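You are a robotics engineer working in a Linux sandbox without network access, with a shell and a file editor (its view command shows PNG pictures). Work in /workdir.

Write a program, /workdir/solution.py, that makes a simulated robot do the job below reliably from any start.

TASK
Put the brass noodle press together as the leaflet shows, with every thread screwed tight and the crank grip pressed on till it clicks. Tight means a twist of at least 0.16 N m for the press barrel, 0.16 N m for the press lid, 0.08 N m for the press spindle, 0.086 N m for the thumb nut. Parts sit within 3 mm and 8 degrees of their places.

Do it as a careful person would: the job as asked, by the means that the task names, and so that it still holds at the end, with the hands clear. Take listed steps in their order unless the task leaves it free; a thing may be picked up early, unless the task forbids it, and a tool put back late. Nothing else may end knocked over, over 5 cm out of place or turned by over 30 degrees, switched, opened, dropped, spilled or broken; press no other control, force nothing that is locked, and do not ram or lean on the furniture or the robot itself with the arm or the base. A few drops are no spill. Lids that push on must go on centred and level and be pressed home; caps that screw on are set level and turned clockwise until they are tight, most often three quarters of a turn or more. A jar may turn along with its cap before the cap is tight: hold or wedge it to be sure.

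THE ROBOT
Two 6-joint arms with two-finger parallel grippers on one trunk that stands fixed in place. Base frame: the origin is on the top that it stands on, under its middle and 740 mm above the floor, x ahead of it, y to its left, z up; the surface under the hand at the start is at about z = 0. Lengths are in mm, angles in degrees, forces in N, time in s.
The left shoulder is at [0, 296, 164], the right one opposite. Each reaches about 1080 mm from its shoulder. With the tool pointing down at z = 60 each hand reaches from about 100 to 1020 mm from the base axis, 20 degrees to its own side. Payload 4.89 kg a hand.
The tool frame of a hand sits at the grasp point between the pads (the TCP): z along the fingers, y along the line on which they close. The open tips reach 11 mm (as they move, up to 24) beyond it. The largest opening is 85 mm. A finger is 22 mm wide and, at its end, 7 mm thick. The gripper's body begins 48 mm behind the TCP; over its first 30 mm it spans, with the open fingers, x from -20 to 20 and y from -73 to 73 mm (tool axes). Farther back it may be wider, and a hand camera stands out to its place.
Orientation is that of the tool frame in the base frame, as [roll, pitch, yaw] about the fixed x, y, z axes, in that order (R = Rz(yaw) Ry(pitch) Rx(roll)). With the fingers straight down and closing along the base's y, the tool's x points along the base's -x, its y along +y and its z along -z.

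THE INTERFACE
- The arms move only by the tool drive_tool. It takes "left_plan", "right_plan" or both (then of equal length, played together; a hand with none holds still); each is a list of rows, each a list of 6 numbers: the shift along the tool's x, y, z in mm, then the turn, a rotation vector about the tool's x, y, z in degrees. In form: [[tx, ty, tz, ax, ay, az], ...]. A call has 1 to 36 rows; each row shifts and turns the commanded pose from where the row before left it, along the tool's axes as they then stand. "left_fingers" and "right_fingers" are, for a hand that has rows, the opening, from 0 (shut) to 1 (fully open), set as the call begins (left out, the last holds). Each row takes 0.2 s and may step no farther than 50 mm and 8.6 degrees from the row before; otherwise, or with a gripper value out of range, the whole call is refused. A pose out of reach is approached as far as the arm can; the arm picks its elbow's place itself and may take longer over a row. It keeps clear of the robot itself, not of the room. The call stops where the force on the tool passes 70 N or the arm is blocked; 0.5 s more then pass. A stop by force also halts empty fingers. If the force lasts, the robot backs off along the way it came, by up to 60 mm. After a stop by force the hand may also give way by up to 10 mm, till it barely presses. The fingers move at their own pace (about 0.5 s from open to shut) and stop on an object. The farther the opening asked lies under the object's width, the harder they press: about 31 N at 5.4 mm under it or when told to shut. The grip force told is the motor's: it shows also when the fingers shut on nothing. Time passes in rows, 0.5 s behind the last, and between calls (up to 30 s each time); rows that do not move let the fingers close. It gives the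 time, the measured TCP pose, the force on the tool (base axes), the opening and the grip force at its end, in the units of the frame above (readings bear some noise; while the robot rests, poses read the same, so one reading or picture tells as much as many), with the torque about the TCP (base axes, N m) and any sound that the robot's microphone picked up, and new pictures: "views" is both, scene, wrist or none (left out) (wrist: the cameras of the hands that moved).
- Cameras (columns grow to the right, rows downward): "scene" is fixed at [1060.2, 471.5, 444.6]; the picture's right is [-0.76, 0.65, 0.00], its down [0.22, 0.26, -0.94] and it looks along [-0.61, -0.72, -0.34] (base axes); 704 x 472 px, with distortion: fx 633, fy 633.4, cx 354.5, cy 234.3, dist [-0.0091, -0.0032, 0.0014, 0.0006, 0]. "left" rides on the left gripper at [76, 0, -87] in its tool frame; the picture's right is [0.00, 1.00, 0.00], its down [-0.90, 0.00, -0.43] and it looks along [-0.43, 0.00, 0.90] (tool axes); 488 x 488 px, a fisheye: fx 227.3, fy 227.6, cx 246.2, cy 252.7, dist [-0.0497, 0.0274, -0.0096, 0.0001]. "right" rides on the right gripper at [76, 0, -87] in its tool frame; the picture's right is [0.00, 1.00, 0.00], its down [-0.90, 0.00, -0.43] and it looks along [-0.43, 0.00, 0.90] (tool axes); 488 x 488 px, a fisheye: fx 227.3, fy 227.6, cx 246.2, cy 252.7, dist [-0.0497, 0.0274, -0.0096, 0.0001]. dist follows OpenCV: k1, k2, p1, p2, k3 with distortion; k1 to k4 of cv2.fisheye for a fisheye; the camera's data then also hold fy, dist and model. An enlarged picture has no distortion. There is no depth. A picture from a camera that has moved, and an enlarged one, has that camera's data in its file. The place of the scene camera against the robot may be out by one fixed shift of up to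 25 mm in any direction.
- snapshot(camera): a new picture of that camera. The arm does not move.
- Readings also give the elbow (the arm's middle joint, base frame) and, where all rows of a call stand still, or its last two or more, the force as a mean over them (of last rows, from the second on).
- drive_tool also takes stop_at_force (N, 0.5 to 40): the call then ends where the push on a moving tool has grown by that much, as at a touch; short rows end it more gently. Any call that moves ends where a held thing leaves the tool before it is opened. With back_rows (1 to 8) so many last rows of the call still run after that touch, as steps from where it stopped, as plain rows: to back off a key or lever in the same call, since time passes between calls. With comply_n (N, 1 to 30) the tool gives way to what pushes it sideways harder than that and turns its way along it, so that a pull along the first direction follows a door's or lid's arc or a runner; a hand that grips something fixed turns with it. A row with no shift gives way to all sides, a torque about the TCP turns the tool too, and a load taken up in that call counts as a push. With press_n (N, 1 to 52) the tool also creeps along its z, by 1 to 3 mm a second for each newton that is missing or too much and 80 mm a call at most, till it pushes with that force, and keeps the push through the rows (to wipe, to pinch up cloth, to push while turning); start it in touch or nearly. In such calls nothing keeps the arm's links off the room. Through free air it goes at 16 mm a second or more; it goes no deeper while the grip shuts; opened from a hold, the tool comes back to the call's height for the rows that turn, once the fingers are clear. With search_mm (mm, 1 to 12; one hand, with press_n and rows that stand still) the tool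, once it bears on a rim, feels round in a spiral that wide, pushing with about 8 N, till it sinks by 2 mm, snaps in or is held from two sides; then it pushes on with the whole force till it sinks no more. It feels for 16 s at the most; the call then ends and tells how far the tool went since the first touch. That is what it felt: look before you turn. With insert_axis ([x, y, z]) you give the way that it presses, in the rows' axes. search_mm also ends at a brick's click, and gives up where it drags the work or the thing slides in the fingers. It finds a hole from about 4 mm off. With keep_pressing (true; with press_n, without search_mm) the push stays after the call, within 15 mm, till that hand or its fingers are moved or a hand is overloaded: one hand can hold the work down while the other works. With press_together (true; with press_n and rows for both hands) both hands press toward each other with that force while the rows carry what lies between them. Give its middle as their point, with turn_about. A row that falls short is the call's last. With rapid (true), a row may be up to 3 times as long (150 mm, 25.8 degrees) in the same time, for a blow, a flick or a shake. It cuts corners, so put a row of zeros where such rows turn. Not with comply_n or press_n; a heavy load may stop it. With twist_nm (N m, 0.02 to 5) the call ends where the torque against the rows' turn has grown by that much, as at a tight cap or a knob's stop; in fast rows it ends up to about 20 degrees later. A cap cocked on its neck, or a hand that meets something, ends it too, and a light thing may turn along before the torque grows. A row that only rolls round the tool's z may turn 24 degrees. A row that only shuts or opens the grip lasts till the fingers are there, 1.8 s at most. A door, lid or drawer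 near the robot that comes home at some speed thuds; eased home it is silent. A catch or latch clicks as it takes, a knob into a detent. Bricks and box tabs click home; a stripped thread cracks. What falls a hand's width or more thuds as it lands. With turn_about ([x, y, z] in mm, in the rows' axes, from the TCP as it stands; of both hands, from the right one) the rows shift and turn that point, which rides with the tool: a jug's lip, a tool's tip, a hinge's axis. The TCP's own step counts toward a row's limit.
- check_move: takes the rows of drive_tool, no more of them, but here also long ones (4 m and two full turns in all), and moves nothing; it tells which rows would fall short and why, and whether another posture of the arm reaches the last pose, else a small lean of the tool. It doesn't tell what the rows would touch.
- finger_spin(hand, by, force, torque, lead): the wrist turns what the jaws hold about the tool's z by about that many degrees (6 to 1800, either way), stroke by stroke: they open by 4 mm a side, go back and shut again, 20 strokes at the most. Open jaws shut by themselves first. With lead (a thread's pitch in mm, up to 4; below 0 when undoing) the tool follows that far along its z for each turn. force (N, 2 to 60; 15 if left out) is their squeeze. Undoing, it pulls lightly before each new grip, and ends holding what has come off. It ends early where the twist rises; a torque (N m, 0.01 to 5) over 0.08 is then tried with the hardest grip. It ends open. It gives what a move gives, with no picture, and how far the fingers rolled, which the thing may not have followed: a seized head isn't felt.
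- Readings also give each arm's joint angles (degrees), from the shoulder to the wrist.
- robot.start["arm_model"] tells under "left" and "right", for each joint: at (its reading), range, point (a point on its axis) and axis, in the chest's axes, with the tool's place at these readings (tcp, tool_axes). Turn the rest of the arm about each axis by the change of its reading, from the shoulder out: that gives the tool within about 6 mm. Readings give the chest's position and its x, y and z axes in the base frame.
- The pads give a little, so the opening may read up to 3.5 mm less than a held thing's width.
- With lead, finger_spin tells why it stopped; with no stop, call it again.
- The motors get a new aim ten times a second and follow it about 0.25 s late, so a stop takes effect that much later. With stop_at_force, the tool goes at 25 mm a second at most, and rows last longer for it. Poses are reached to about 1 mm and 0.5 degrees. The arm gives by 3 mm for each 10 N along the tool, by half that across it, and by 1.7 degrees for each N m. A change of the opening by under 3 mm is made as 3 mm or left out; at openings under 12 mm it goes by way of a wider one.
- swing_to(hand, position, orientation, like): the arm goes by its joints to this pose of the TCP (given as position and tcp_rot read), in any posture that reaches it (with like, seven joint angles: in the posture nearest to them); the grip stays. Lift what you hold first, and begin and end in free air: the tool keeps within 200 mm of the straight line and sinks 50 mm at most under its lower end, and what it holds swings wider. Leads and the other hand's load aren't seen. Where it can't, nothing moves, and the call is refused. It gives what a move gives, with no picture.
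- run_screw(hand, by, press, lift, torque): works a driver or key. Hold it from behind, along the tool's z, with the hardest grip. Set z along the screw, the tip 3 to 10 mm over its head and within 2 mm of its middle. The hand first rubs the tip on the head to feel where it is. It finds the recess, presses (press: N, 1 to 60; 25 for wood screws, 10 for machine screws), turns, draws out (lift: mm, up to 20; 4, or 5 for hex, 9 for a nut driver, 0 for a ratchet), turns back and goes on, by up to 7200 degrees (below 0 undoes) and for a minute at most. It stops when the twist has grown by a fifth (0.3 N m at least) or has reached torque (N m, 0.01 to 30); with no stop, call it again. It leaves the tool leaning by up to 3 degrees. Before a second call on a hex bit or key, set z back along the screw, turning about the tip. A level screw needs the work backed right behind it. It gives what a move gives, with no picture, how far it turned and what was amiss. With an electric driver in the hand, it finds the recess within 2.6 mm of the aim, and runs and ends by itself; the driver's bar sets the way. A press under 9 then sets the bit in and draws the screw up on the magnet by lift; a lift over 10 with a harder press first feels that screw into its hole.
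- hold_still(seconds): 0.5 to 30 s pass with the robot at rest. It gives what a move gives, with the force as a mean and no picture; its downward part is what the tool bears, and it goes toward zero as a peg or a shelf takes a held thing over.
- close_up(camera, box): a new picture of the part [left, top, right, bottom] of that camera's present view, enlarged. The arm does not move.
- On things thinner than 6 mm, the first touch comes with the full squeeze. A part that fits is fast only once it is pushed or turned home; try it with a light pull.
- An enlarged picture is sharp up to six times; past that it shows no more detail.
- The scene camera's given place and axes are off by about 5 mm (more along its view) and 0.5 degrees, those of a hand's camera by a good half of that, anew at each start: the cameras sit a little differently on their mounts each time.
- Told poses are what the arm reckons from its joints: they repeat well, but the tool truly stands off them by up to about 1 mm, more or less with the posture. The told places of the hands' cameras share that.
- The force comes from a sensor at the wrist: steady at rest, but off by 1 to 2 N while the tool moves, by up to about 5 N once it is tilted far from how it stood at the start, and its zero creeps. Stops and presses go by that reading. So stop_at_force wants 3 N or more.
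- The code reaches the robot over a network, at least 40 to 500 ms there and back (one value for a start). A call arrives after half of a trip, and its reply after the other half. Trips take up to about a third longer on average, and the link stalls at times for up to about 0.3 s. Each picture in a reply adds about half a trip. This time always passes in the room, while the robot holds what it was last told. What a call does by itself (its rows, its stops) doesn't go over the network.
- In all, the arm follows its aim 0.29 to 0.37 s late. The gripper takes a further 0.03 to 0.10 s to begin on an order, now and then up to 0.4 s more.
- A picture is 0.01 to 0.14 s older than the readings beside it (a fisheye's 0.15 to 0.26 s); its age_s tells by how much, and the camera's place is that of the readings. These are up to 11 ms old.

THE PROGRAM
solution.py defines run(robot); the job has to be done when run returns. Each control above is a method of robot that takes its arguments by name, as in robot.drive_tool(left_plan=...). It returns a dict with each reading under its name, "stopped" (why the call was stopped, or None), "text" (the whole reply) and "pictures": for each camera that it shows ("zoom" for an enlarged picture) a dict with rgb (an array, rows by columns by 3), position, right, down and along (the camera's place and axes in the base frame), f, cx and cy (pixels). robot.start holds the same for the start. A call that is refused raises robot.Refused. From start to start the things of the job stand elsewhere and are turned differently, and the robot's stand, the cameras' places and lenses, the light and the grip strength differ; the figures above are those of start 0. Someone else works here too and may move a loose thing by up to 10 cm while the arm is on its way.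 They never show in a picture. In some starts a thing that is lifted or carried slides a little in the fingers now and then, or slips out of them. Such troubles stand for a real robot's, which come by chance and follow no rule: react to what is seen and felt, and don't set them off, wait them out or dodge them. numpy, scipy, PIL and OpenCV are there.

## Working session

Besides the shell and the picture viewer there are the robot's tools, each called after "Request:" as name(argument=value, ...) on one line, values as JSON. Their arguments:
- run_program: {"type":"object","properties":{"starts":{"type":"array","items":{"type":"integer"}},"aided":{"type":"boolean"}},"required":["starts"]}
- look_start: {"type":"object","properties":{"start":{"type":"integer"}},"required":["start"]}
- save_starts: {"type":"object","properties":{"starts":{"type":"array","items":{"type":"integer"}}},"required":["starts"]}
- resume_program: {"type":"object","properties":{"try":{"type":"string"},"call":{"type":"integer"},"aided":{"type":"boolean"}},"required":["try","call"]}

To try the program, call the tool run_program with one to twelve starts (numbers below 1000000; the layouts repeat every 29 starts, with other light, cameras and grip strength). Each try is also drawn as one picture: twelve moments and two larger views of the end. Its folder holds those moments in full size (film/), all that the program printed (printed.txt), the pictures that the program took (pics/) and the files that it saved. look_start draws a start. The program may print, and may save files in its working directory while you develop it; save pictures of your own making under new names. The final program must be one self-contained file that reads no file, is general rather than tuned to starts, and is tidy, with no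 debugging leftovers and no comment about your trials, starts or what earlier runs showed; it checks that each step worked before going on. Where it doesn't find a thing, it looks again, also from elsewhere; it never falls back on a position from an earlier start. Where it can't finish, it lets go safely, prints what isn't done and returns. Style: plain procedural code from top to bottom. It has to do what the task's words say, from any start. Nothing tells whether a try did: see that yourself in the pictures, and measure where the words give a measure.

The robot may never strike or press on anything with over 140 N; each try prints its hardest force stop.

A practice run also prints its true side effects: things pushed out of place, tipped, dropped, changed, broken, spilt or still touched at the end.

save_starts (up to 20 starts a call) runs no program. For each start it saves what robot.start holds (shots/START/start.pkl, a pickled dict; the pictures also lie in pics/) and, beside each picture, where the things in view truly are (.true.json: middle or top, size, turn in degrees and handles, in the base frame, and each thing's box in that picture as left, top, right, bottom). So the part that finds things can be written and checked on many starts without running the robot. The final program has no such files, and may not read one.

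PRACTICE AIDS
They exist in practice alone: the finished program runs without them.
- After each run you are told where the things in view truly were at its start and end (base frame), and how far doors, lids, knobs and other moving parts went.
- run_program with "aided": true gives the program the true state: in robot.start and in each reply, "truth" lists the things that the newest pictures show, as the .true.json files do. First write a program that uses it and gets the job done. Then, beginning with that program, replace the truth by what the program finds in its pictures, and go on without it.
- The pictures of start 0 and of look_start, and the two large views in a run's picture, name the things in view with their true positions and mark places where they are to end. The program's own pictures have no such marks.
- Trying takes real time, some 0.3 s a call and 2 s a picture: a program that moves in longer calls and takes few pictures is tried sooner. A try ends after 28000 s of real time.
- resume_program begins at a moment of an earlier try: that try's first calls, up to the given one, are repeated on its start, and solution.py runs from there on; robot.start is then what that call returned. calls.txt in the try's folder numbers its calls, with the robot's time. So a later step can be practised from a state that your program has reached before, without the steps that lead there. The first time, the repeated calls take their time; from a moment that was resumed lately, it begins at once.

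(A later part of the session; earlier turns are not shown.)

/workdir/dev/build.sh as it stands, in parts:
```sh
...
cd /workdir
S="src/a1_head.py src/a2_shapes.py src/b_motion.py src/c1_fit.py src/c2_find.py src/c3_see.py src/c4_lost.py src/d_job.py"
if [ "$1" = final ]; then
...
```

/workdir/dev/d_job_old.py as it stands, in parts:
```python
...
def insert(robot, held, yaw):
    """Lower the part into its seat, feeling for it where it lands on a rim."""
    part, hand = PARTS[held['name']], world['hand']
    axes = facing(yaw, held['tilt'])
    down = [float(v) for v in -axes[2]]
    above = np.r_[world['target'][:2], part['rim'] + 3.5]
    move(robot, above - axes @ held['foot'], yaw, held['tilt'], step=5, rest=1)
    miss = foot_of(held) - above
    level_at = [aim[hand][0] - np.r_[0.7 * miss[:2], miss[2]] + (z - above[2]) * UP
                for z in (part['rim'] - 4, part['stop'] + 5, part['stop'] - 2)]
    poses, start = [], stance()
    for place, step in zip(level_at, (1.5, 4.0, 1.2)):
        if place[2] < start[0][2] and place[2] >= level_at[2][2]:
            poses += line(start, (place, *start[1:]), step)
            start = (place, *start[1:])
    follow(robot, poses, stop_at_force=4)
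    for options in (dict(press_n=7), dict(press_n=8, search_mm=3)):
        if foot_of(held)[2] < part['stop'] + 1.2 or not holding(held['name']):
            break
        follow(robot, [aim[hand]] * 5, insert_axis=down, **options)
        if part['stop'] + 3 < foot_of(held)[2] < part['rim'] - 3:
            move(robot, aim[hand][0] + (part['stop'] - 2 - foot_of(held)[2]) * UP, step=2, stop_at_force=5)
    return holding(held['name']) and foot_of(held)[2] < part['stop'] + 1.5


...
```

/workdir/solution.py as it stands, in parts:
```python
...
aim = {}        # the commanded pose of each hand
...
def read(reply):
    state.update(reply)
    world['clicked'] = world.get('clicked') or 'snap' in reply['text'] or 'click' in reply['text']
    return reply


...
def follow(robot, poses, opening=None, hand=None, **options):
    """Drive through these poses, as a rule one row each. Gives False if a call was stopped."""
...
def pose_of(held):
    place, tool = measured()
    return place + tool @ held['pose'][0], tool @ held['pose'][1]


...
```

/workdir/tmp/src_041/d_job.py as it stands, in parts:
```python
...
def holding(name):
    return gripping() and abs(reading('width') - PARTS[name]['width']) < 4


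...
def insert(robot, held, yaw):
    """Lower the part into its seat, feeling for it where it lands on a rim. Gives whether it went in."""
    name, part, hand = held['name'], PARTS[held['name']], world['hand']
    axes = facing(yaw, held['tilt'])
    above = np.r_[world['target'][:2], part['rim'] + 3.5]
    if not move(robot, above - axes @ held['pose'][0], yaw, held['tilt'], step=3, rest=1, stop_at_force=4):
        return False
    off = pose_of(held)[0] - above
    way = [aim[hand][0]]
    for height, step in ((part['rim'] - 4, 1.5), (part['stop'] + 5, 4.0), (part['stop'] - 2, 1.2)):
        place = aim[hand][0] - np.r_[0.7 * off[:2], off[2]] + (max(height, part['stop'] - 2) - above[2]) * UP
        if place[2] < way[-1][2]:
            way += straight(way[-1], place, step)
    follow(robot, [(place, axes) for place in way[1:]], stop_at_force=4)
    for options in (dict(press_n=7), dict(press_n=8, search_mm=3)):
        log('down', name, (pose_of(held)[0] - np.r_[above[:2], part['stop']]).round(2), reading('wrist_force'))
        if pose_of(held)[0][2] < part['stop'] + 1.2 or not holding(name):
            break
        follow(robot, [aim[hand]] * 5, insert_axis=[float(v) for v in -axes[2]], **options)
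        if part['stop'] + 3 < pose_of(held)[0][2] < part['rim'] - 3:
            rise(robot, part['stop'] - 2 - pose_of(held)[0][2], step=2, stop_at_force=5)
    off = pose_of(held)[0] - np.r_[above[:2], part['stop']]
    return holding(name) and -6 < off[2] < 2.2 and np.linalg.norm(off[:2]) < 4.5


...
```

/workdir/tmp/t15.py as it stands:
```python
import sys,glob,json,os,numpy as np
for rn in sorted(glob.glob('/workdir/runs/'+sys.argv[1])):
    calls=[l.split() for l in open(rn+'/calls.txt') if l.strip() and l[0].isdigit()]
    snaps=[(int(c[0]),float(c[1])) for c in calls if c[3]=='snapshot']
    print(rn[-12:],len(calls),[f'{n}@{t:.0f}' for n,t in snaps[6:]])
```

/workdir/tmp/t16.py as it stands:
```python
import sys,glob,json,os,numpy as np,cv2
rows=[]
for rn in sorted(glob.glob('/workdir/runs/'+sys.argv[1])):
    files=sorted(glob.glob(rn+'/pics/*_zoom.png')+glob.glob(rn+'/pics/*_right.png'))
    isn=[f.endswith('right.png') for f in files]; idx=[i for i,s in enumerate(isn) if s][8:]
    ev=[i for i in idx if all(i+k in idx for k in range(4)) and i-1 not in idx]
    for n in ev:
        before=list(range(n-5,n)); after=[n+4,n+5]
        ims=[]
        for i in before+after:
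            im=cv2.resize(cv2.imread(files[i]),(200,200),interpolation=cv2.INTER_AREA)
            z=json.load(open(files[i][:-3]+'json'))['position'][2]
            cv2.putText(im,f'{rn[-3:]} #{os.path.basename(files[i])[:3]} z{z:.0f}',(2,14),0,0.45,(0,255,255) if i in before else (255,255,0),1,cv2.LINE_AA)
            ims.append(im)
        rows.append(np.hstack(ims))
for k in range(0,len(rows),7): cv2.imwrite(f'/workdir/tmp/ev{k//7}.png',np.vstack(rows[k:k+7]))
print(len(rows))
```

```bash
cd /workdir && python3 - <<'E'
p='src/d_job.py'; s=open(p).read()
a="""    follow(robot, [(place, axes) for place in way[1:]], stop_at_force=4)
"""
assert s.count(a)==1
s=s.replace(a,a+"    down = [float(v) for v in -axes[2]]\n")
b="insert_axis=[float(v) for v in -axes[2]], **options)"
assert s.count(b)==1
s=s.replace(b,"insert_axis=down, **options)")
c="""    off = pose_of(held)[0] - np.r_[above[:2], part['stop']]
"""
assert s.count(c)==1
s=s.replace(c,"""    if name == 'spindle' and holding(name):    # its thread has to take at once for its square to end in line
        follow(robot, [aim[hand]] * 5, insert_axis=down, press_n=5)
"""+c)
open(p,'w').write(s)
E
dev/build.sh final && python3 dev/names.py; diff tmp/final_041.py solution.py; cp solution.py tmp/final_044.py; cp -r src tmp/src_044
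```

```text
1651 solution.py
unused run
1444a1445
>     down = [float(v) for v in -axes[2]]
1448c1449
<         follow(robot, [aim[hand]] * 5, insert_axis=[float(v) for v in -axes[2]], **options)
---
>         follow(robot, [aim[hand]] * 5, insert_axis=down, **options)
1450a1452,1453
>     if name == 'spindle' and holding(name):    # its thread has to take at once for its square to end in line
>         follow(robot, [aim[hand]] * 5, insert_axis=down, press_n=5)
```

Request:
run_program(starts=[142,143,144,146,148,150,151,152,153,154,156,158])

```text
start 142: the program ran to its end; ended at 594 s after 316 calls; force stops 0; side effects: none; picture: runs/044_start142/film.png
truly, at the start (base frame, mm): noodle die middle [715.0, -426.0, 20.0], turned 62.0 degrees; press piston middle [612.0, -317.0, 42.0], turned -16.0 degrees; press crank middle [635.0, 31.0, 36.0], turned 90.0 degrees; press barrel middle [428.0, -168.0, 55.0], turned 132.0 degrees; press lid middle [435.0, -318.0, 26.0], turned -32.0 degrees; press spindle middle [462.0, 174.0, 42.0], turned 111.0 degrees; thumb nut middle [561.0, 25.0, 20.0], turned 96.0 degrees; crank grip middle [512.0, 101.0, 32.0], turned 117.0 degrees; tambi press leaflet middle [208.0, -149.0, 133.0], turned 95.0 degrees; press stand middle [565.0, -160.0, 40.0], turned 90.0 degrees; tambi press work board middle [555.0, -160.0, 20.0], turned 90.0 degrees; maize cup middle [280.0, -680.0, 168.0], turned -90.0 degrees
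truly, at the end (base frame, mm): noodle die middle [566.0, -159.0, 70.0], turned 86.0 degrees; press piston middle [566.0, -159.0, 108.0], turned 1.0 degrees; press crank middle [566.0, -128.0, 194.0], turned 89.0 degrees; press barrel middle [566.0, -159.0, 105.0], turned 104.0 degrees; press lid middle [566.0, -159.0, 151.0], turned 143.0 degrees; press spindle middle [566.0, -159.0, 170.0], turned 179.0 degrees; thumb nut middle [566.0, -159.0, 196.0], turned -137.0 degrees; crank grip middle [567.0, -95.0, 208.0], turned 99.0 degrees; press stand middle [566.0, -159.0, 40.0], turned 90.0 degrees; tambi press work board middle [555.0, -160.0, 20.0], turned 90.0 degrees; tambi press leaflet middle [222.0, -148.0, 133.0], turned 97.0 degrees
The press is assembled.

start 143: the program ran to its end; ended at 617 s after 313 calls; force stops 0; side effects: none; picture: runs/044_start143/film.png
truly, at the start (base frame, mm): noodle die middle [678.0, -209.0, 20.0], turned 104.0 degrees; press piston middle [642.0, -345.0, 42.0], turned 103.0 degrees; press crank middle [635.0, -19.0, 36.0], turned 90.0 degrees; press barrel middle [476.0, -525.0, 55.0], turned -1.0 degrees; press lid middle [472.0, -447.0, 26.0], turned 7.0 degrees; press spindle middle [438.0, -84.0, 42.0], turned 21.0 degrees; thumb nut middle [589.0, 68.0, 20.0], turned 148.0 degrees; crank grip middle [591.0, -15.0, 32.0], turned -90.0 degrees; press stand middle [565.0, -210.0, 40.0], turned 90.0 degrees; tambi press work board middle [555.0, -210.0, 20.0], turned 90.0 degrees; maize cup middle [280.0, -730.0, 168.0], turned -90.0 degrees; tambi press leaflet middle [242.0, -236.0, 133.0], turned 98.0 degrees
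truly, at the end (base frame, mm): noodle die middle [565.0, -209.0, 70.0], turned 106.0 degrees; press piston middle [566.0, -209.0, 108.0], turned 117.0 degrees; press crank middle [567.0, -178.0, 194.0], turned 87.0 degrees; press barrel middle [565.0, -210.0, 105.0], turned 4.0 degrees; press lid middle [565.0, -210.0, 151.0], turned -167.0 degrees; press spindle middle [565.0, -210.0, 170.0], turned 88.0 degrees; thumb nut middle [565.0, -210.0, 196.0], turned -137.0 degrees; crank grip middle [569.0, -146.0, 208.0], turned -101.0 degrees; press stand middle [565.0, -210.0, 40.0], turned 90.0 degrees; tambi press work board middle [555.0, -210.0, 20.0], turned 90.0 degrees; tambi press leaflet middle [242.0, -236.0, 133.0], turned 98.0 degrees
The press is assembled.

start 144: the program ran to its end; ended at 523 s after 318 calls; force stops 0; side effects: none; picture: runs/044_start144/film.png
truly, at the start (base frame, mm): noodle die middle [687.0, -230.0, 20.0], turned 155.0 degrees; press piston middle [416.0, -375.0, 42.0], turned -71.0 degrees; press crank middle [635.0, 31.0, 36.0], turned 90.0 degrees; press barrel middle [708.0, -48.0, 55.0], turned -21.0 degrees; press lid middle [444.0, -289.0, 26.0], turned 136.0 degrees; press spindle middle [696.0, -136.0, 42.0], turned -159.0 degrees; thumb nut middle [546.0, 49.0, 20.0], turned -174.0 degrees; crank grip middle [545.0, 120.0, 32.0], turned 90.0 degrees; press stand middle [565.0, -160.0, 40.0], turned 90.0 degrees; tambi press work board middle [555.0, -160.0, 20.0], turned 90.0 degrees; tambi press leaflet middle [212.0, -157.0, 133.0], turned 89.0 degrees; maize cup middle [280.0, -680.0, 168.0], turned -90.0 degrees
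truly, at the end (base frame, mm): noodle die middle [565.0, -159.0, 70.0], turned 176.0 degrees; press piston middle [565.0, -159.0, 108.0], turned -43.0 degrees; press crank middle [566.0, -128.0, 194.0], turned 87.0 degrees; press barrel middle [565.0, -159.0, 105.0], turned -51.0 degrees; press lid middle [565.0, -159.0, 151.0], turned -53.0 degrees; press spindle middle [565.0, -159.0, 170.0], turned -1.0 degrees; thumb nut middle [565.0, -159.0, 196.0], turned -19.0 degrees; crank grip middle [568.0, -96.0, 208.0], turned 72.0 degrees; press stand middle [565.0, -159.0, 40.0], turned 90.0 degrees; tambi press work board middle [555.0, -160.0, 20.0], turned 90.0 degrees; tambi press leaflet middle [220.0, -160.0, 133.0], turned 91.0 degrees
The press is assembled.

start 146: the program ran to its end; ended at 521 s after 325 calls; force stops 0; side effects: none; picture: runs/044_start146/film.png
truly, at the start (base frame, mm): noodle die middle [552.0, -29.0, 20.0], turned 73.0 degrees; press piston middle [567.0, -265.0, 42.0], turned 93.0 degrees; press crank middle [635.0, 31.0, 36.0], turned 90.0 degrees; press barrel middle [432.0, -442.0, 55.0], turned 79.0 degrees; press lid middle [569.0, -491.0, 26.0], turned 97.0 degrees; press spindle middle [620.0, -276.0, 42.0], turned -27.0 degrees; thumb nut middle [567.0, 50.0, 20.0], turned -69.0 degrees; crank grip middle [509.0, 42.0, 32.0], turned -95.0 degrees; press stand middle [565.0, -160.0, 40.0], turned 90.0 degrees; tambi press work board middle [555.0, -160.0, 20.0], turned 90.0 degrees
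truly, at the end (base frame, mm): noodle die middle [565.0, -159.0, 70.0], turned 119.0 degrees; press piston middle [566.0, -159.0, 108.0], turned 103.0 degrees; press crank middle [566.0, -128.0, 194.0], turned 88.0 degrees; press barrel middle [565.0, -159.0, 105.0], turned 93.0 degrees; press lid middle [565.0, -159.0, 151.0], turned -80.0 degrees; press spindle middle [565.0, -159.0, 170.0], turned 89.0 degrees; thumb nut middle [565.0, -159.0, 196.0], turned 42.0 degrees; crank grip middle [567.0, -95.0, 208.0], turned -110.0 degrees; press stand middle [565.0, -159.0, 40.0], turned 90.0 degrees; tambi press work board middle [555.0, -160.0, 20.0], turned 90.0 degrees; tambi press leaflet middle [228.0, -124.0, 133.0], turned 91.0 degrees
The press is assembled.

start 148: the program ran to its end; ended at 698 s after 343 calls; force stops 0; side effects: none; picture: runs/044_start148/film.png
truly, at the start (base frame, mm): noodle die middle [402.0, -228.0, 20.0], turned -162.0 degrees; press piston middle [724.0, -361.0, 42.0], turned -167.0 degrees; press crank middle [635.0, 31.0, 36.0], turned 90.0 degrees; press barrel middle [643.0, -295.0, 55.0], turned -77.0 degrees; press lid middle [478.0, -418.0, 26.0], turned -134.0 degrees; press spindle middle [436.0, 125.0, 42.0], turned -166.0 degrees; thumb nut middle [598.0, 112.0, 20.0], turned 3.0 degrees; crank grip middle [581.0, 1.0, 32.0], turned 90.0 degrees; tambi press leaflet middle [215.0, -136.0, 133.0], turned 83.0 degrees; press stand middle [565.0, -160.0, 40.0], turned 90.0 degrees; tambi press work board middle [555.0, -160.0, 20.0], turned 90.0 degrees; maize cup middle [280.0, -680.0, 168.0], turned -90.0 degrees
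truly, at the end (base frame, mm): noodle die middle [565.0, -159.0, 70.0], turned -158.0 degrees; press piston middle [565.0, -160.0, 108.0], turned -151.0 degrees; press crank middle [565.0, -128.0, 194.0], turned 90.0 degrees; press barrel middle [565.0, -160.0, 105.0], turned -84.0 degrees; press lid middle [565.0, -160.0, 151.0], turned 40.0 degrees; press spindle middle [565.0, -160.0, 170.0], turned -90.0 degrees; thumb nut middle [565.0, -160.0, 196.0], turned 78.0 degrees; crank grip middle [565.0, -96.0, 208.0], turned 83.0 degrees; press stand middle [565.0, -160.0, 40.0], turned 90.0 degrees; tambi press work board middle [555.0, -160.0, 20.0], turned 90.0 degrees; tambi press leaflet middle [229.0, -138.0, 133.0], turned 85.0 degrees
The press is assembled.

start 150: the program ran to its end; ended at 612 s after 325 calls; force stops 0; side effects: none; picture: runs/044_start150/film.png
truly, at the start (base frame, mm): noodle die middle [641.0, -361.0, 20.0], turned 15.0 degrees; press piston middle [720.0, -417.0, 42.0], turned -173.0 degrees; press crank middle [635.0, 31.0, 36.0], turned 90.0 degrees; press barrel middle [405.0, -145.0, 55.0], turned 118.0 degrees; press lid middle [495.0, -464.0, 26.0], turned -163.0 degrees; press spindle middle [681.0, -26.0, 42.0], turned 38.0 degrees; thumb nut middle [578.0, 9.0, 20.0], turned -130.0 degrees; crank grip middle [499.0, 31.0, 32.0], turned 87.0 degrees; tambi press leaflet middle [232.0, -191.0, 133.0], turned 88.0 degrees; press stand middle [565.0, -160.0, 40.0], turned 90.0 degrees; tambi press work board middle [555.0, -160.0, 20.0], turned 90.0 degrees; maize cup middle [280.0, -680.0, 168.0], turned -90.0 degrees
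truly, at the end (base frame, mm): noodle die middle [565.0, -160.0, 70.0], turned 35.0 degrees; press piston middle [565.0, -160.0, 108.0], turned -155.0 degrees; press crank middle [564.0, -129.0, 194.0], turned 90.0 degrees; press barrel middle [565.0, -160.0, 105.0], turned 87.0 degrees; press lid middle [565.0, -160.0, 151.0], turned 18.0 degrees; press spindle middle [565.0, -160.0, 170.0], turned 91.0 degrees; thumb nut middle [565.0, -160.0, 196.0], turned -45.0 degrees; crank grip middle [564.0, -96.0, 208.0], turned 74.0 degrees; press stand middle [565.0, -160.0, 40.0], turned 90.0 degrees; tambi press work board middle [555.0, -160.0, 20.0], turned 90.0 degrees; tambi press leaflet middle [232.0, -191.0, 133.0], turned 88.0 degrees
The press is assembled.

start 151: the program ran to its end; ended at 530 s after 301 calls; force stops 0; side effects: none; picture: runs/044_start151/film.png
truly, at the start (base frame, mm): noodle die middle [503.0, -508.0, 20.0], turned 90.0 degrees; press piston middle [403.0, -369.0, 42.0], turned 178.0 degrees; press crank middle [635.0, 31.0, 36.0], turned 90.0 degrees; press barrel middle [712.0, -422.0, 55.0], turned 92.0 degrees; press lid middle [718.0, -215.0, 26.0], turned -87.0 degrees; press spindle middle [619.0, -278.0, 42.0], turned -15.0 degrees; thumb nut middle [515.0, 11.0, 20.0], turned -46.0 degrees; crank grip middle [595.0, 93.0, 32.0], turned 38.0 degrees; maize cup middle [280.0, -680.0, 168.0], turned -90.0 degrees; tambi press leaflet middle [226.0, -111.0, 133.0], turned 100.0 degrees; press stand middle [565.0, -160.0, 40.0], turned 90.0 degrees; tambi press work board middle [555.0, -160.0, 20.0], turned 90.0 degrees
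truly, at the end (base frame, mm): noodle die middle [565.0, -160.0, 70.0], turned 132.0 degrees; press piston middle [565.0, -160.0, 108.0], turned -155.0 degrees; press crank middle [566.0, -129.0, 194.0], turned 89.0 degrees; press barrel middle [565.0, -160.0, 105.0], turned 96.0 degrees; press lid middle [565.0, -160.0, 152.0], turned 79.0 degrees; press spindle middle [565.0, -160.0, 170.0], turned 90.0 degrees; thumb nut middle [565.0, -160.0, 196.0], turned 17.0 degrees; crank grip middle [566.0, -96.0, 208.0], turned 25.0 degrees; press stand middle [565.0, -160.0, 40.0], turned 89.0 degrees; tambi press work board middle [555.0, -160.0, 20.0], turned 90.0 degrees; tambi press leaflet middle [226.0, -111.0, 133.0], turned 100.0 degrees
The press is assembled.

start 152: the program ran to its end; ended at 558 s after 306 calls; force stops 0; side effects: none; picture: runs/044_start152/film.png
truly, at the start (base frame, mm): noodle die middle [520.0, -334.0, 20.0], turned -18.0 degrees; press piston middle [703.0, -209.0, 42.0], turned -53.0 degrees; press crank middle [635.0, 31.0, 36.0], turned 90.0 degrees; press barrel middle [437.0, -412.0, 55.0], turned 94.0 degrees; press lid middle [697.0, -333.0, 26.0], turned 171.0 degrees; press spindle middle [649.0, 138.0, 42.0], turned 180.0 degrees; thumb nut middle [499.0, 102.0, 20.0], turned -21.0 degrees; crank grip middle [583.0, 19.0, 32.0], turned 123.0 degrees; press stand middle [565.0, -160.0, 40.0], turned 90.0 degrees; tambi press work board middle [555.0, -160.0, 20.0], turned 90.0 degrees; maize cup middle [280.0, -680.0, 168.0], turned -90.0 degrees; tambi press leaflet middle [233.0, -154.0, 133.0], turned 91.0 degrees
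truly, at the end (base frame, mm): noodle die middle [565.0, -161.0, 70.0], turned 2.0 degrees; press piston middle [565.0, -160.0, 108.0], turned -47.0 degrees; press crank middle [565.0, -129.0, 194.0], turned 89.0 degrees; press barrel middle [565.0, -160.0, 105.0], turned 103.0 degrees; press lid middle [565.0, -160.0, 151.0], turned -14.0 degrees; press spindle middle [565.0, -160.0, 170.0], turned -91.0 degrees; thumb nut middle [565.0, -160.0, 196.0], turned 52.0 degrees; crank grip middle [566.0, -97.0, 208.0], turned 114.0 degrees; press stand middle [565.0, -160.0, 40.0], turned 90.0 degrees; tambi press work board middle [555.0, -160.0, 20.0], turned 90.0 degrees; tambi press leaflet middle [233.0, -154.0, 133.0], turned 91.0 degrees
The press is assembled.

start 153: the program ran to its end; ended at 599 s after 303 calls; force stops 0; side effects: none; picture: runs/044_start153/film.png
truly, at the start (base frame, mm): noodle die middle [430.0, -156.0, 20.0], turned -148.0 degrees; press piston middle [447.0, -321.0, 42.0], turned -22.0 degrees; press crank middle [635.0, 31.0, 36.0], turned 90.0 degrees; press barrel middle [689.0, -124.0, 55.0], turned 48.0 degrees; press lid middle [450.0, -465.0, 26.0], turned 167.0 degrees; press spindle middle [526.0, 207.0, 30.0], turned -174.0 degrees; thumb nut middle [573.0, 79.0, 20.0], turned 6.0 degrees; crank grip middle [518.0, 49.0, 32.0], turned 74.0 degrees; press stand middle [565.0, -160.0, 40.0], turned 90.0 degrees; tambi press work board middle [555.0, -160.0, 20.0], turned 90.0 degrees; tambi press leaflet middle [257.0, -106.0, 133.0], turned 90.0 degrees; maize cup middle [280.0, -680.0, 168.0], turned -90.0 degrees
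truly, at the end (base frame, mm): noodle die middle [565.0, -160.0, 70.0], turned -153.0 degrees; press piston middle [565.0, -160.0, 108.0], turned -4.0 degrees; press crank middle [566.0, -129.0, 194.0], turned 88.0 degrees; press barrel middle [565.0, -160.0, 105.0], turned 24.0 degrees; press lid middle [565.0, -160.0, 151.0], turned 5.0 degrees; press spindle middle [565.0, -160.0, 170.0], turned -91.0 degrees; thumb nut middle [565.0, -160.0, 196.0], turned 112.0 degrees; crank grip middle [567.0, -96.0, 208.0], turned 60.0 degrees; press stand middle [565.0, -160.0, 40.0], turned 90.0 degrees; tambi press work board middle [555.0, -160.0, 20.0], turned 90.0 degrees; tambi press leaflet middle [257.0, -106.0, 133.0], turned 90.0 degrees
The press is assembled.

start 154: the program ran to its end; ended at 608 s after 310 calls; force stops 0; side effects: none; picture: runs/044_start154/film.png
truly, at the start (base frame, mm): noodle die middle [438.0, -401.0, 20.0], turned -55.0 degrees; press piston middle [619.0, -491.0, 42.0], turned -172.0 degrees; press crank middle [635.0, 31.0, 36.0], turned 90.0 degrees; press barrel middle [710.0, -91.0, 55.0], turned 87.0 degrees; press lid middle [637.0, -388.0, 26.0], turned -5.0 degrees; press spindle middle [686.0, 119.0, 42.0], turned 128.0 degrees; thumb nut middle [583.0, 30.0, 20.0], turned -55.0 degrees; crank grip middle [615.0, 104.0, 32.0], turned 84.0 degrees; press stand middle [565.0, -160.0, 40.0], turned 90.0 degrees; maize cup middle [280.0, -680.0, 168.0], turned -90.0 degrees; tambi press work board middle [555.0, -160.0, 20.0], turned 90.0 degrees; tambi press leaflet middle [236.0, -108.0, 133.0], turned 98.0 degrees
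truly, at the end (base frame, mm): noodle die middle [565.0, -160.0, 70.0], turned -23.0 degrees; press piston middle [565.0, -160.0, 108.0], turned -138.0 degrees; press crank middle [566.0, -129.0, 194.0], turned 88.0 degrees; press barrel middle [565.0, -160.0, 105.0], turned 62.0 degrees; press lid middle [565.0, -160.0, 151.0], turned 177.0 degrees; press spindle middle [565.0, -160.0, 170.0], turned 178.0 degrees; thumb nut middle [565.0, -160.0, 196.0], turned 41.0 degrees; crank grip middle [567.0, -97.0, 208.0], turned 71.0 degrees; press stand middle [565.0, -160.0, 40.0], turned 90.0 degrees; tambi press work board middle [555.0, -160.0, 20.0], turned 90.0 degrees; tambi press leaflet middle [236.0, -108.0, 133.0], turned 98.0 degrees
The press is assembled.

start 156: the program ran to its end; ended at 582 s after 321 calls; force stops 0; side effects: none; picture: runs/044_start156/film.png
truly, at the start (base frame, mm): noodle die middle [688.0, -83.0, 20.0], turned -69.0 degrees; press piston middle [614.0, -440.0, 42.0], turned -98.0 degrees; press crank middle [635.0, 31.0, 36.0], turned 90.0 degrees; press barrel middle [423.0, -51.0, 55.0], turned -70.0 degrees; press lid middle [651.0, -290.0, 26.0], turned 45.0 degrees; press spindle middle [415.0, 33.0, 42.0], turned 33.0 degrees; thumb nut middle [508.0, 42.0, 20.0], turned -106.0 degrees; crank grip middle [584.0, 85.0, 32.0], turned 81.0 degrees; press stand middle [565.0, -160.0, 40.0], turned 90.0 degrees; tambi press work board middle [555.0, -160.0, 20.0], turned 90.0 degrees
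truly, at the end (base frame, mm): noodle die middle [565.0, -159.0, 70.0], turned -73.0 degrees; press piston middle [565.0, -159.0, 108.0], turned -76.0 degrees; press crank middle [566.0, -128.0, 194.0], turned 89.0 degrees; press barrel middle [565.0, -160.0, 105.0], turned -111.0 degrees; press lid middle [565.0, -160.0, 151.0], turned -149.0 degrees; press spindle middle [565.0, -160.0, 170.0], turned 90.0 degrees; thumb nut middle [565.0, -160.0, 196.0], turned -31.0 degrees; crank grip middle [566.0, -96.0, 208.0], turned 68.0 degrees; press stand middle [565.0, -160.0, 40.0], turned 90.0 degrees; tambi press work board middle [555.0, -160.0, 20.0], turned 90.0 degrees; tambi press leaflet middle [225.0, -160.0, 133.0], turned 90.0 degrees
The press is assembled.

start 158: the program ran to its end; ended at 581 s after 340 calls; force stops 0; side effects: none; picture: runs/044_start158/film.png
truly, at the start (base frame, mm): noodle die middle [679.0, -235.0, 20.0], turned 16.0 degrees; press piston middle [565.0, -408.0, 42.0], turned 79.0 degrees; press crank middle [635.0, 31.0, 36.0], turned 90.0 degrees; press barrel middle [556.0, -489.0, 55.0], turned -110.0 degrees; press lid middle [416.0, -166.0, 26.0], turned 19.0 degrees; press spindle middle [456.0, 1.0, 42.0], turned 126.0 degrees; thumb nut middle [586.0, 30.0, 20.0], turned 11.0 degrees; crank grip middle [558.0, 103.0, 32.0], turned -36.0 degrees; press stand middle [565.0, -160.0, 40.0], turned 90.0 degrees; tambi press work board middle [555.0, -160.0, 20.0], turned 90.0 degrees; tambi press leaflet middle [222.0, -131.0, 133.0], turned 84.0 degrees; maize cup middle [280.0, -680.0, 168.0], turned -90.0 degrees
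truly, at the end (base frame, mm): noodle die middle [565.0, -161.0, 70.0], turned 33.0 degrees; press piston middle [565.0, -161.0, 108.0], turned 92.0 degrees; press crank middle [565.0, -129.0, 194.0], turned 89.0 degrees; press barrel middle [565.0, -161.0, 105.0], turned -107.0 degrees; press lid middle [565.0, -161.0, 151.0], turned 171.0 degrees; press spindle middle [565.0, -161.0, 170.0], turned -90.0 degrees; thumb nut middle [565.0, -161.0, 196.0], turned 114.0 degrees; crank grip middle [565.0, -97.0, 208.0], turned -127.0 degrees; press stand middle [565.0, -161.0, 40.0], turned 90.0 degrees; tambi press work board middle [555.0, -160.0, 20.0], turned 90.0 degrees; tambi press leaflet middle [222.0, -131.0, 133.0], turned 84.0 degrees
The press is assembled.
```

```bash
cd /workdir && cmp solution.py tmp/final_044.py && cmp solution.py runs/044_start142/solution.py && echo same && rm -f tmp/ev*.png && python3 tmp/t15.py '044_*' && python3 tmp/t16.py '044_*'; ls runs/044_start142/film; python3 - <<'E'
import cv2,glob,numpy as np
ims=[]
for rn in sorted(glob.glob('/workdir/runs/044_*')):
    f=sorted(glob.glob(rn+'/film/*.png'))[-1]
    im=cv2.imread(f); im=cv2.resize(im,(470,315),interpolation=cv2.INTER_AREA)
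    cv2.putText(im,rn[-3:],(4,20),0,0.7,(0,255,255),2); ims.append(im)
cv2.imwrite('/workdir/tmp/ends.png',np.vstack([np.hstack(ims[i:i+3]) for i in range(0,12,3)]))
E
grep -n "open(\|truth\|log(" solution.py; grep -n "#" solution.py | grep -v "\-\-\-\-"
```

```text
same
044_start142 316 ['35@51']
044_start143 313 ['35@53']
044_start144 318 ['36@40']
044_start146 325 ['35@40']
044_start148 343 ['36@55']
044_start150 325 ['35@49']
044_start151 301 ['36@46']
044_start152 306 ['35@48']
044_start153 303 ['35@54']
044_start154 310 ['37@55', '40@62']
044_start156 321 ['36@50']
044_start158 340 ['35@40', '117@170', '119@172', '121@176', '123@179']
1
00_0s.png
01_23s.png
02_59s.png
03_85s.png
04_111s.png
05_142s.png
06_192s.png
07_245s.png
08_308s.png
09_382s.png
10_502s.png
11_594s.png
692:    r, g, b = np.moveaxis(np.log((sample(view['rgb'], pixels(view, points)).mean(axis=-2) + 8) / (felt + 8)), -1, 0)
774:    images = [np.float32(3.3 * np.log((view['rgb'][..., 2] + 8.0) / (view['rgb'][..., 0] + 8.0))) for view in views]
19:# width: between the pads; tips, low: height of the finger tips over the foot, upright and tilted;
20:# belt: (width, height) where it is taken when toppled; bulk: (radius, top) of each tier.
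21:# Heights of the foot on the press: rim, where it first can touch; stop, where it comes to rest; home, when done.
40:TILTS = (-45, 55)    # how far the hand can tilt close over the board
44:state = {}      # the newest readings
45:aim = {}        # the commanded pose of each hand
46:world = {}      # what has been found: hand, board, leaflet, camera correction
47:places = {}     # name: (foot, axes) of the stand and of each part, as last seen
48:fitted = []     # the parts that are on the press
64:# profile: (radius, height) corners of the turned body, which may stand off at axis; block: corners of a square body;
65:# rings, flanks, lines: its edges; pivot: where it is gripped; wobble: how far it can lean between the pads;
66:# tint: its colour against the felt's; sure: the share of its outline that has to show.
105:FAINT = 0.04    # a colour gradient of this size counts as half an edge
1452:    if name == 'spindle' and holding(name):    # its thread has to take at once for its square to end in linegrep: warning: stray \ before -
grep: warning: stray \ before -
grep: warning: stray \ before -
```

View /workdir/tmp/ends.png

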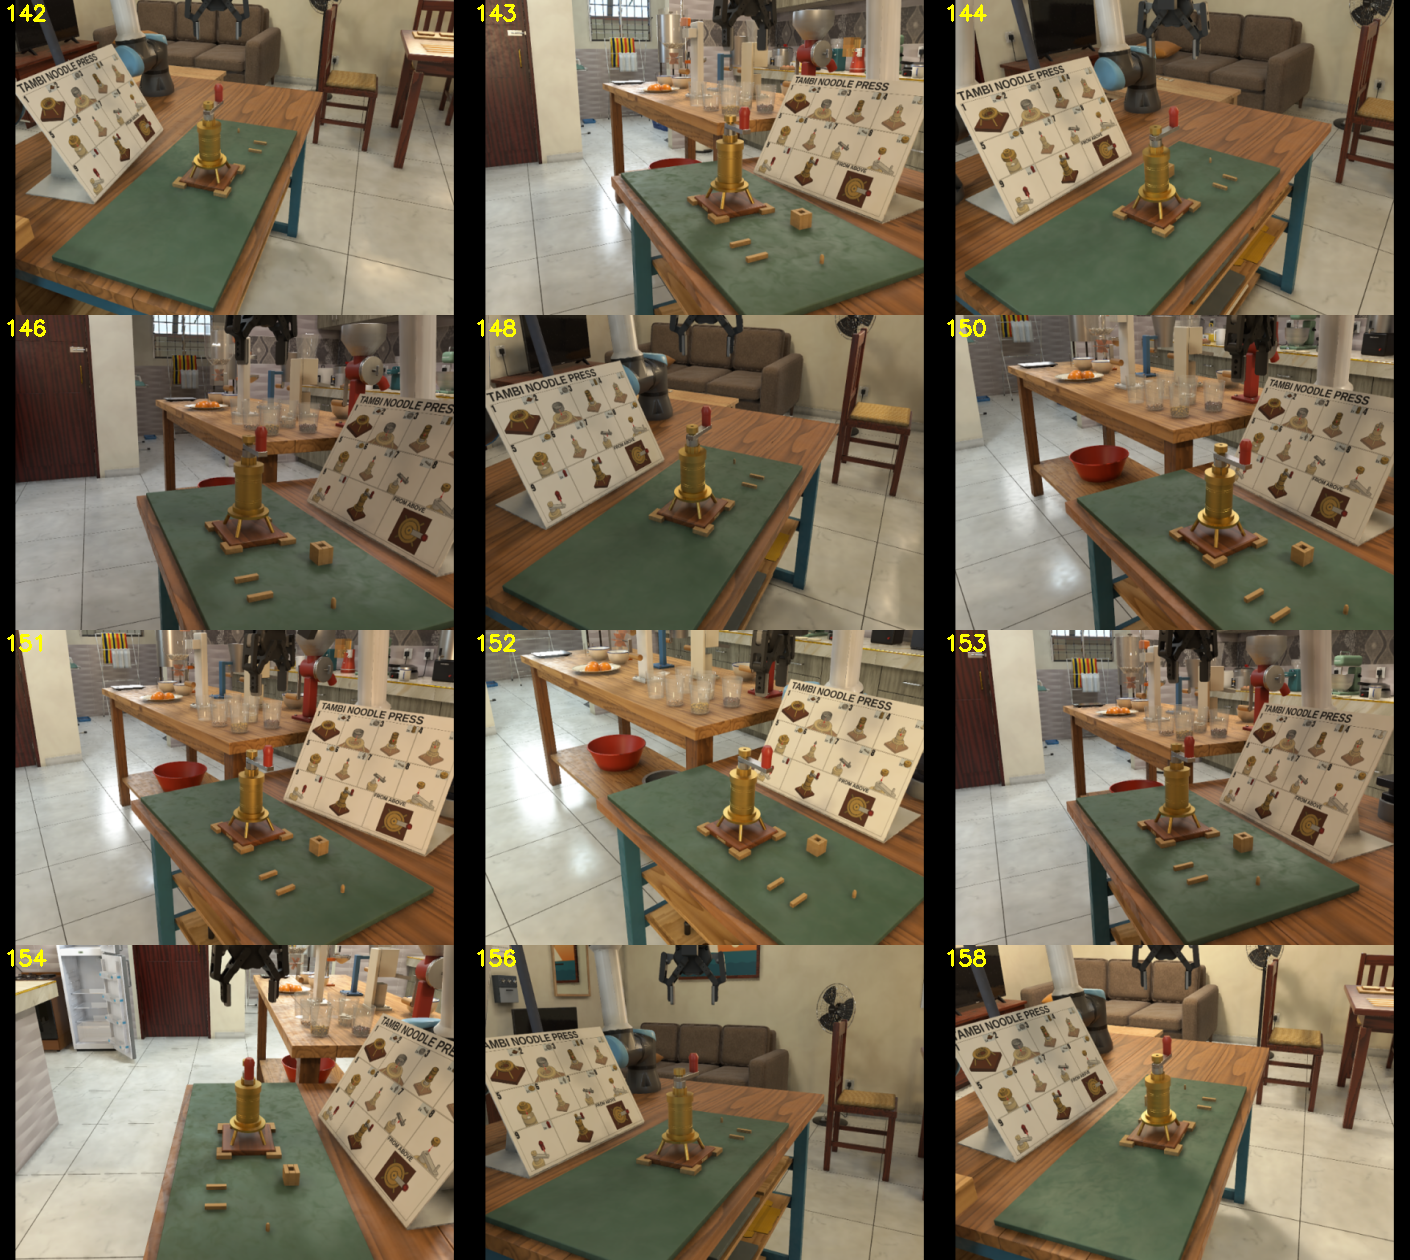

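View /workdir/tmp/ev0.png

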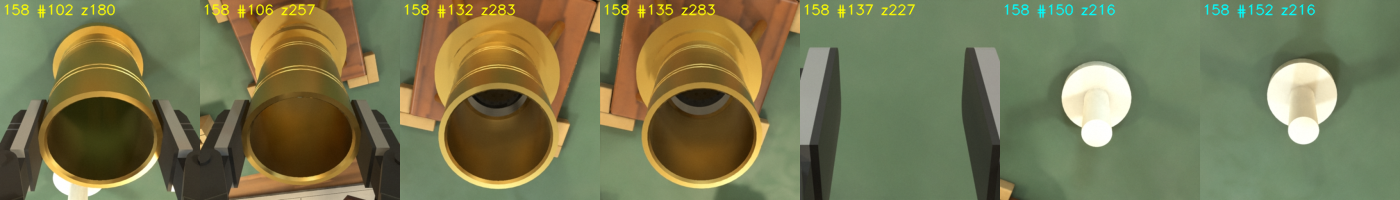

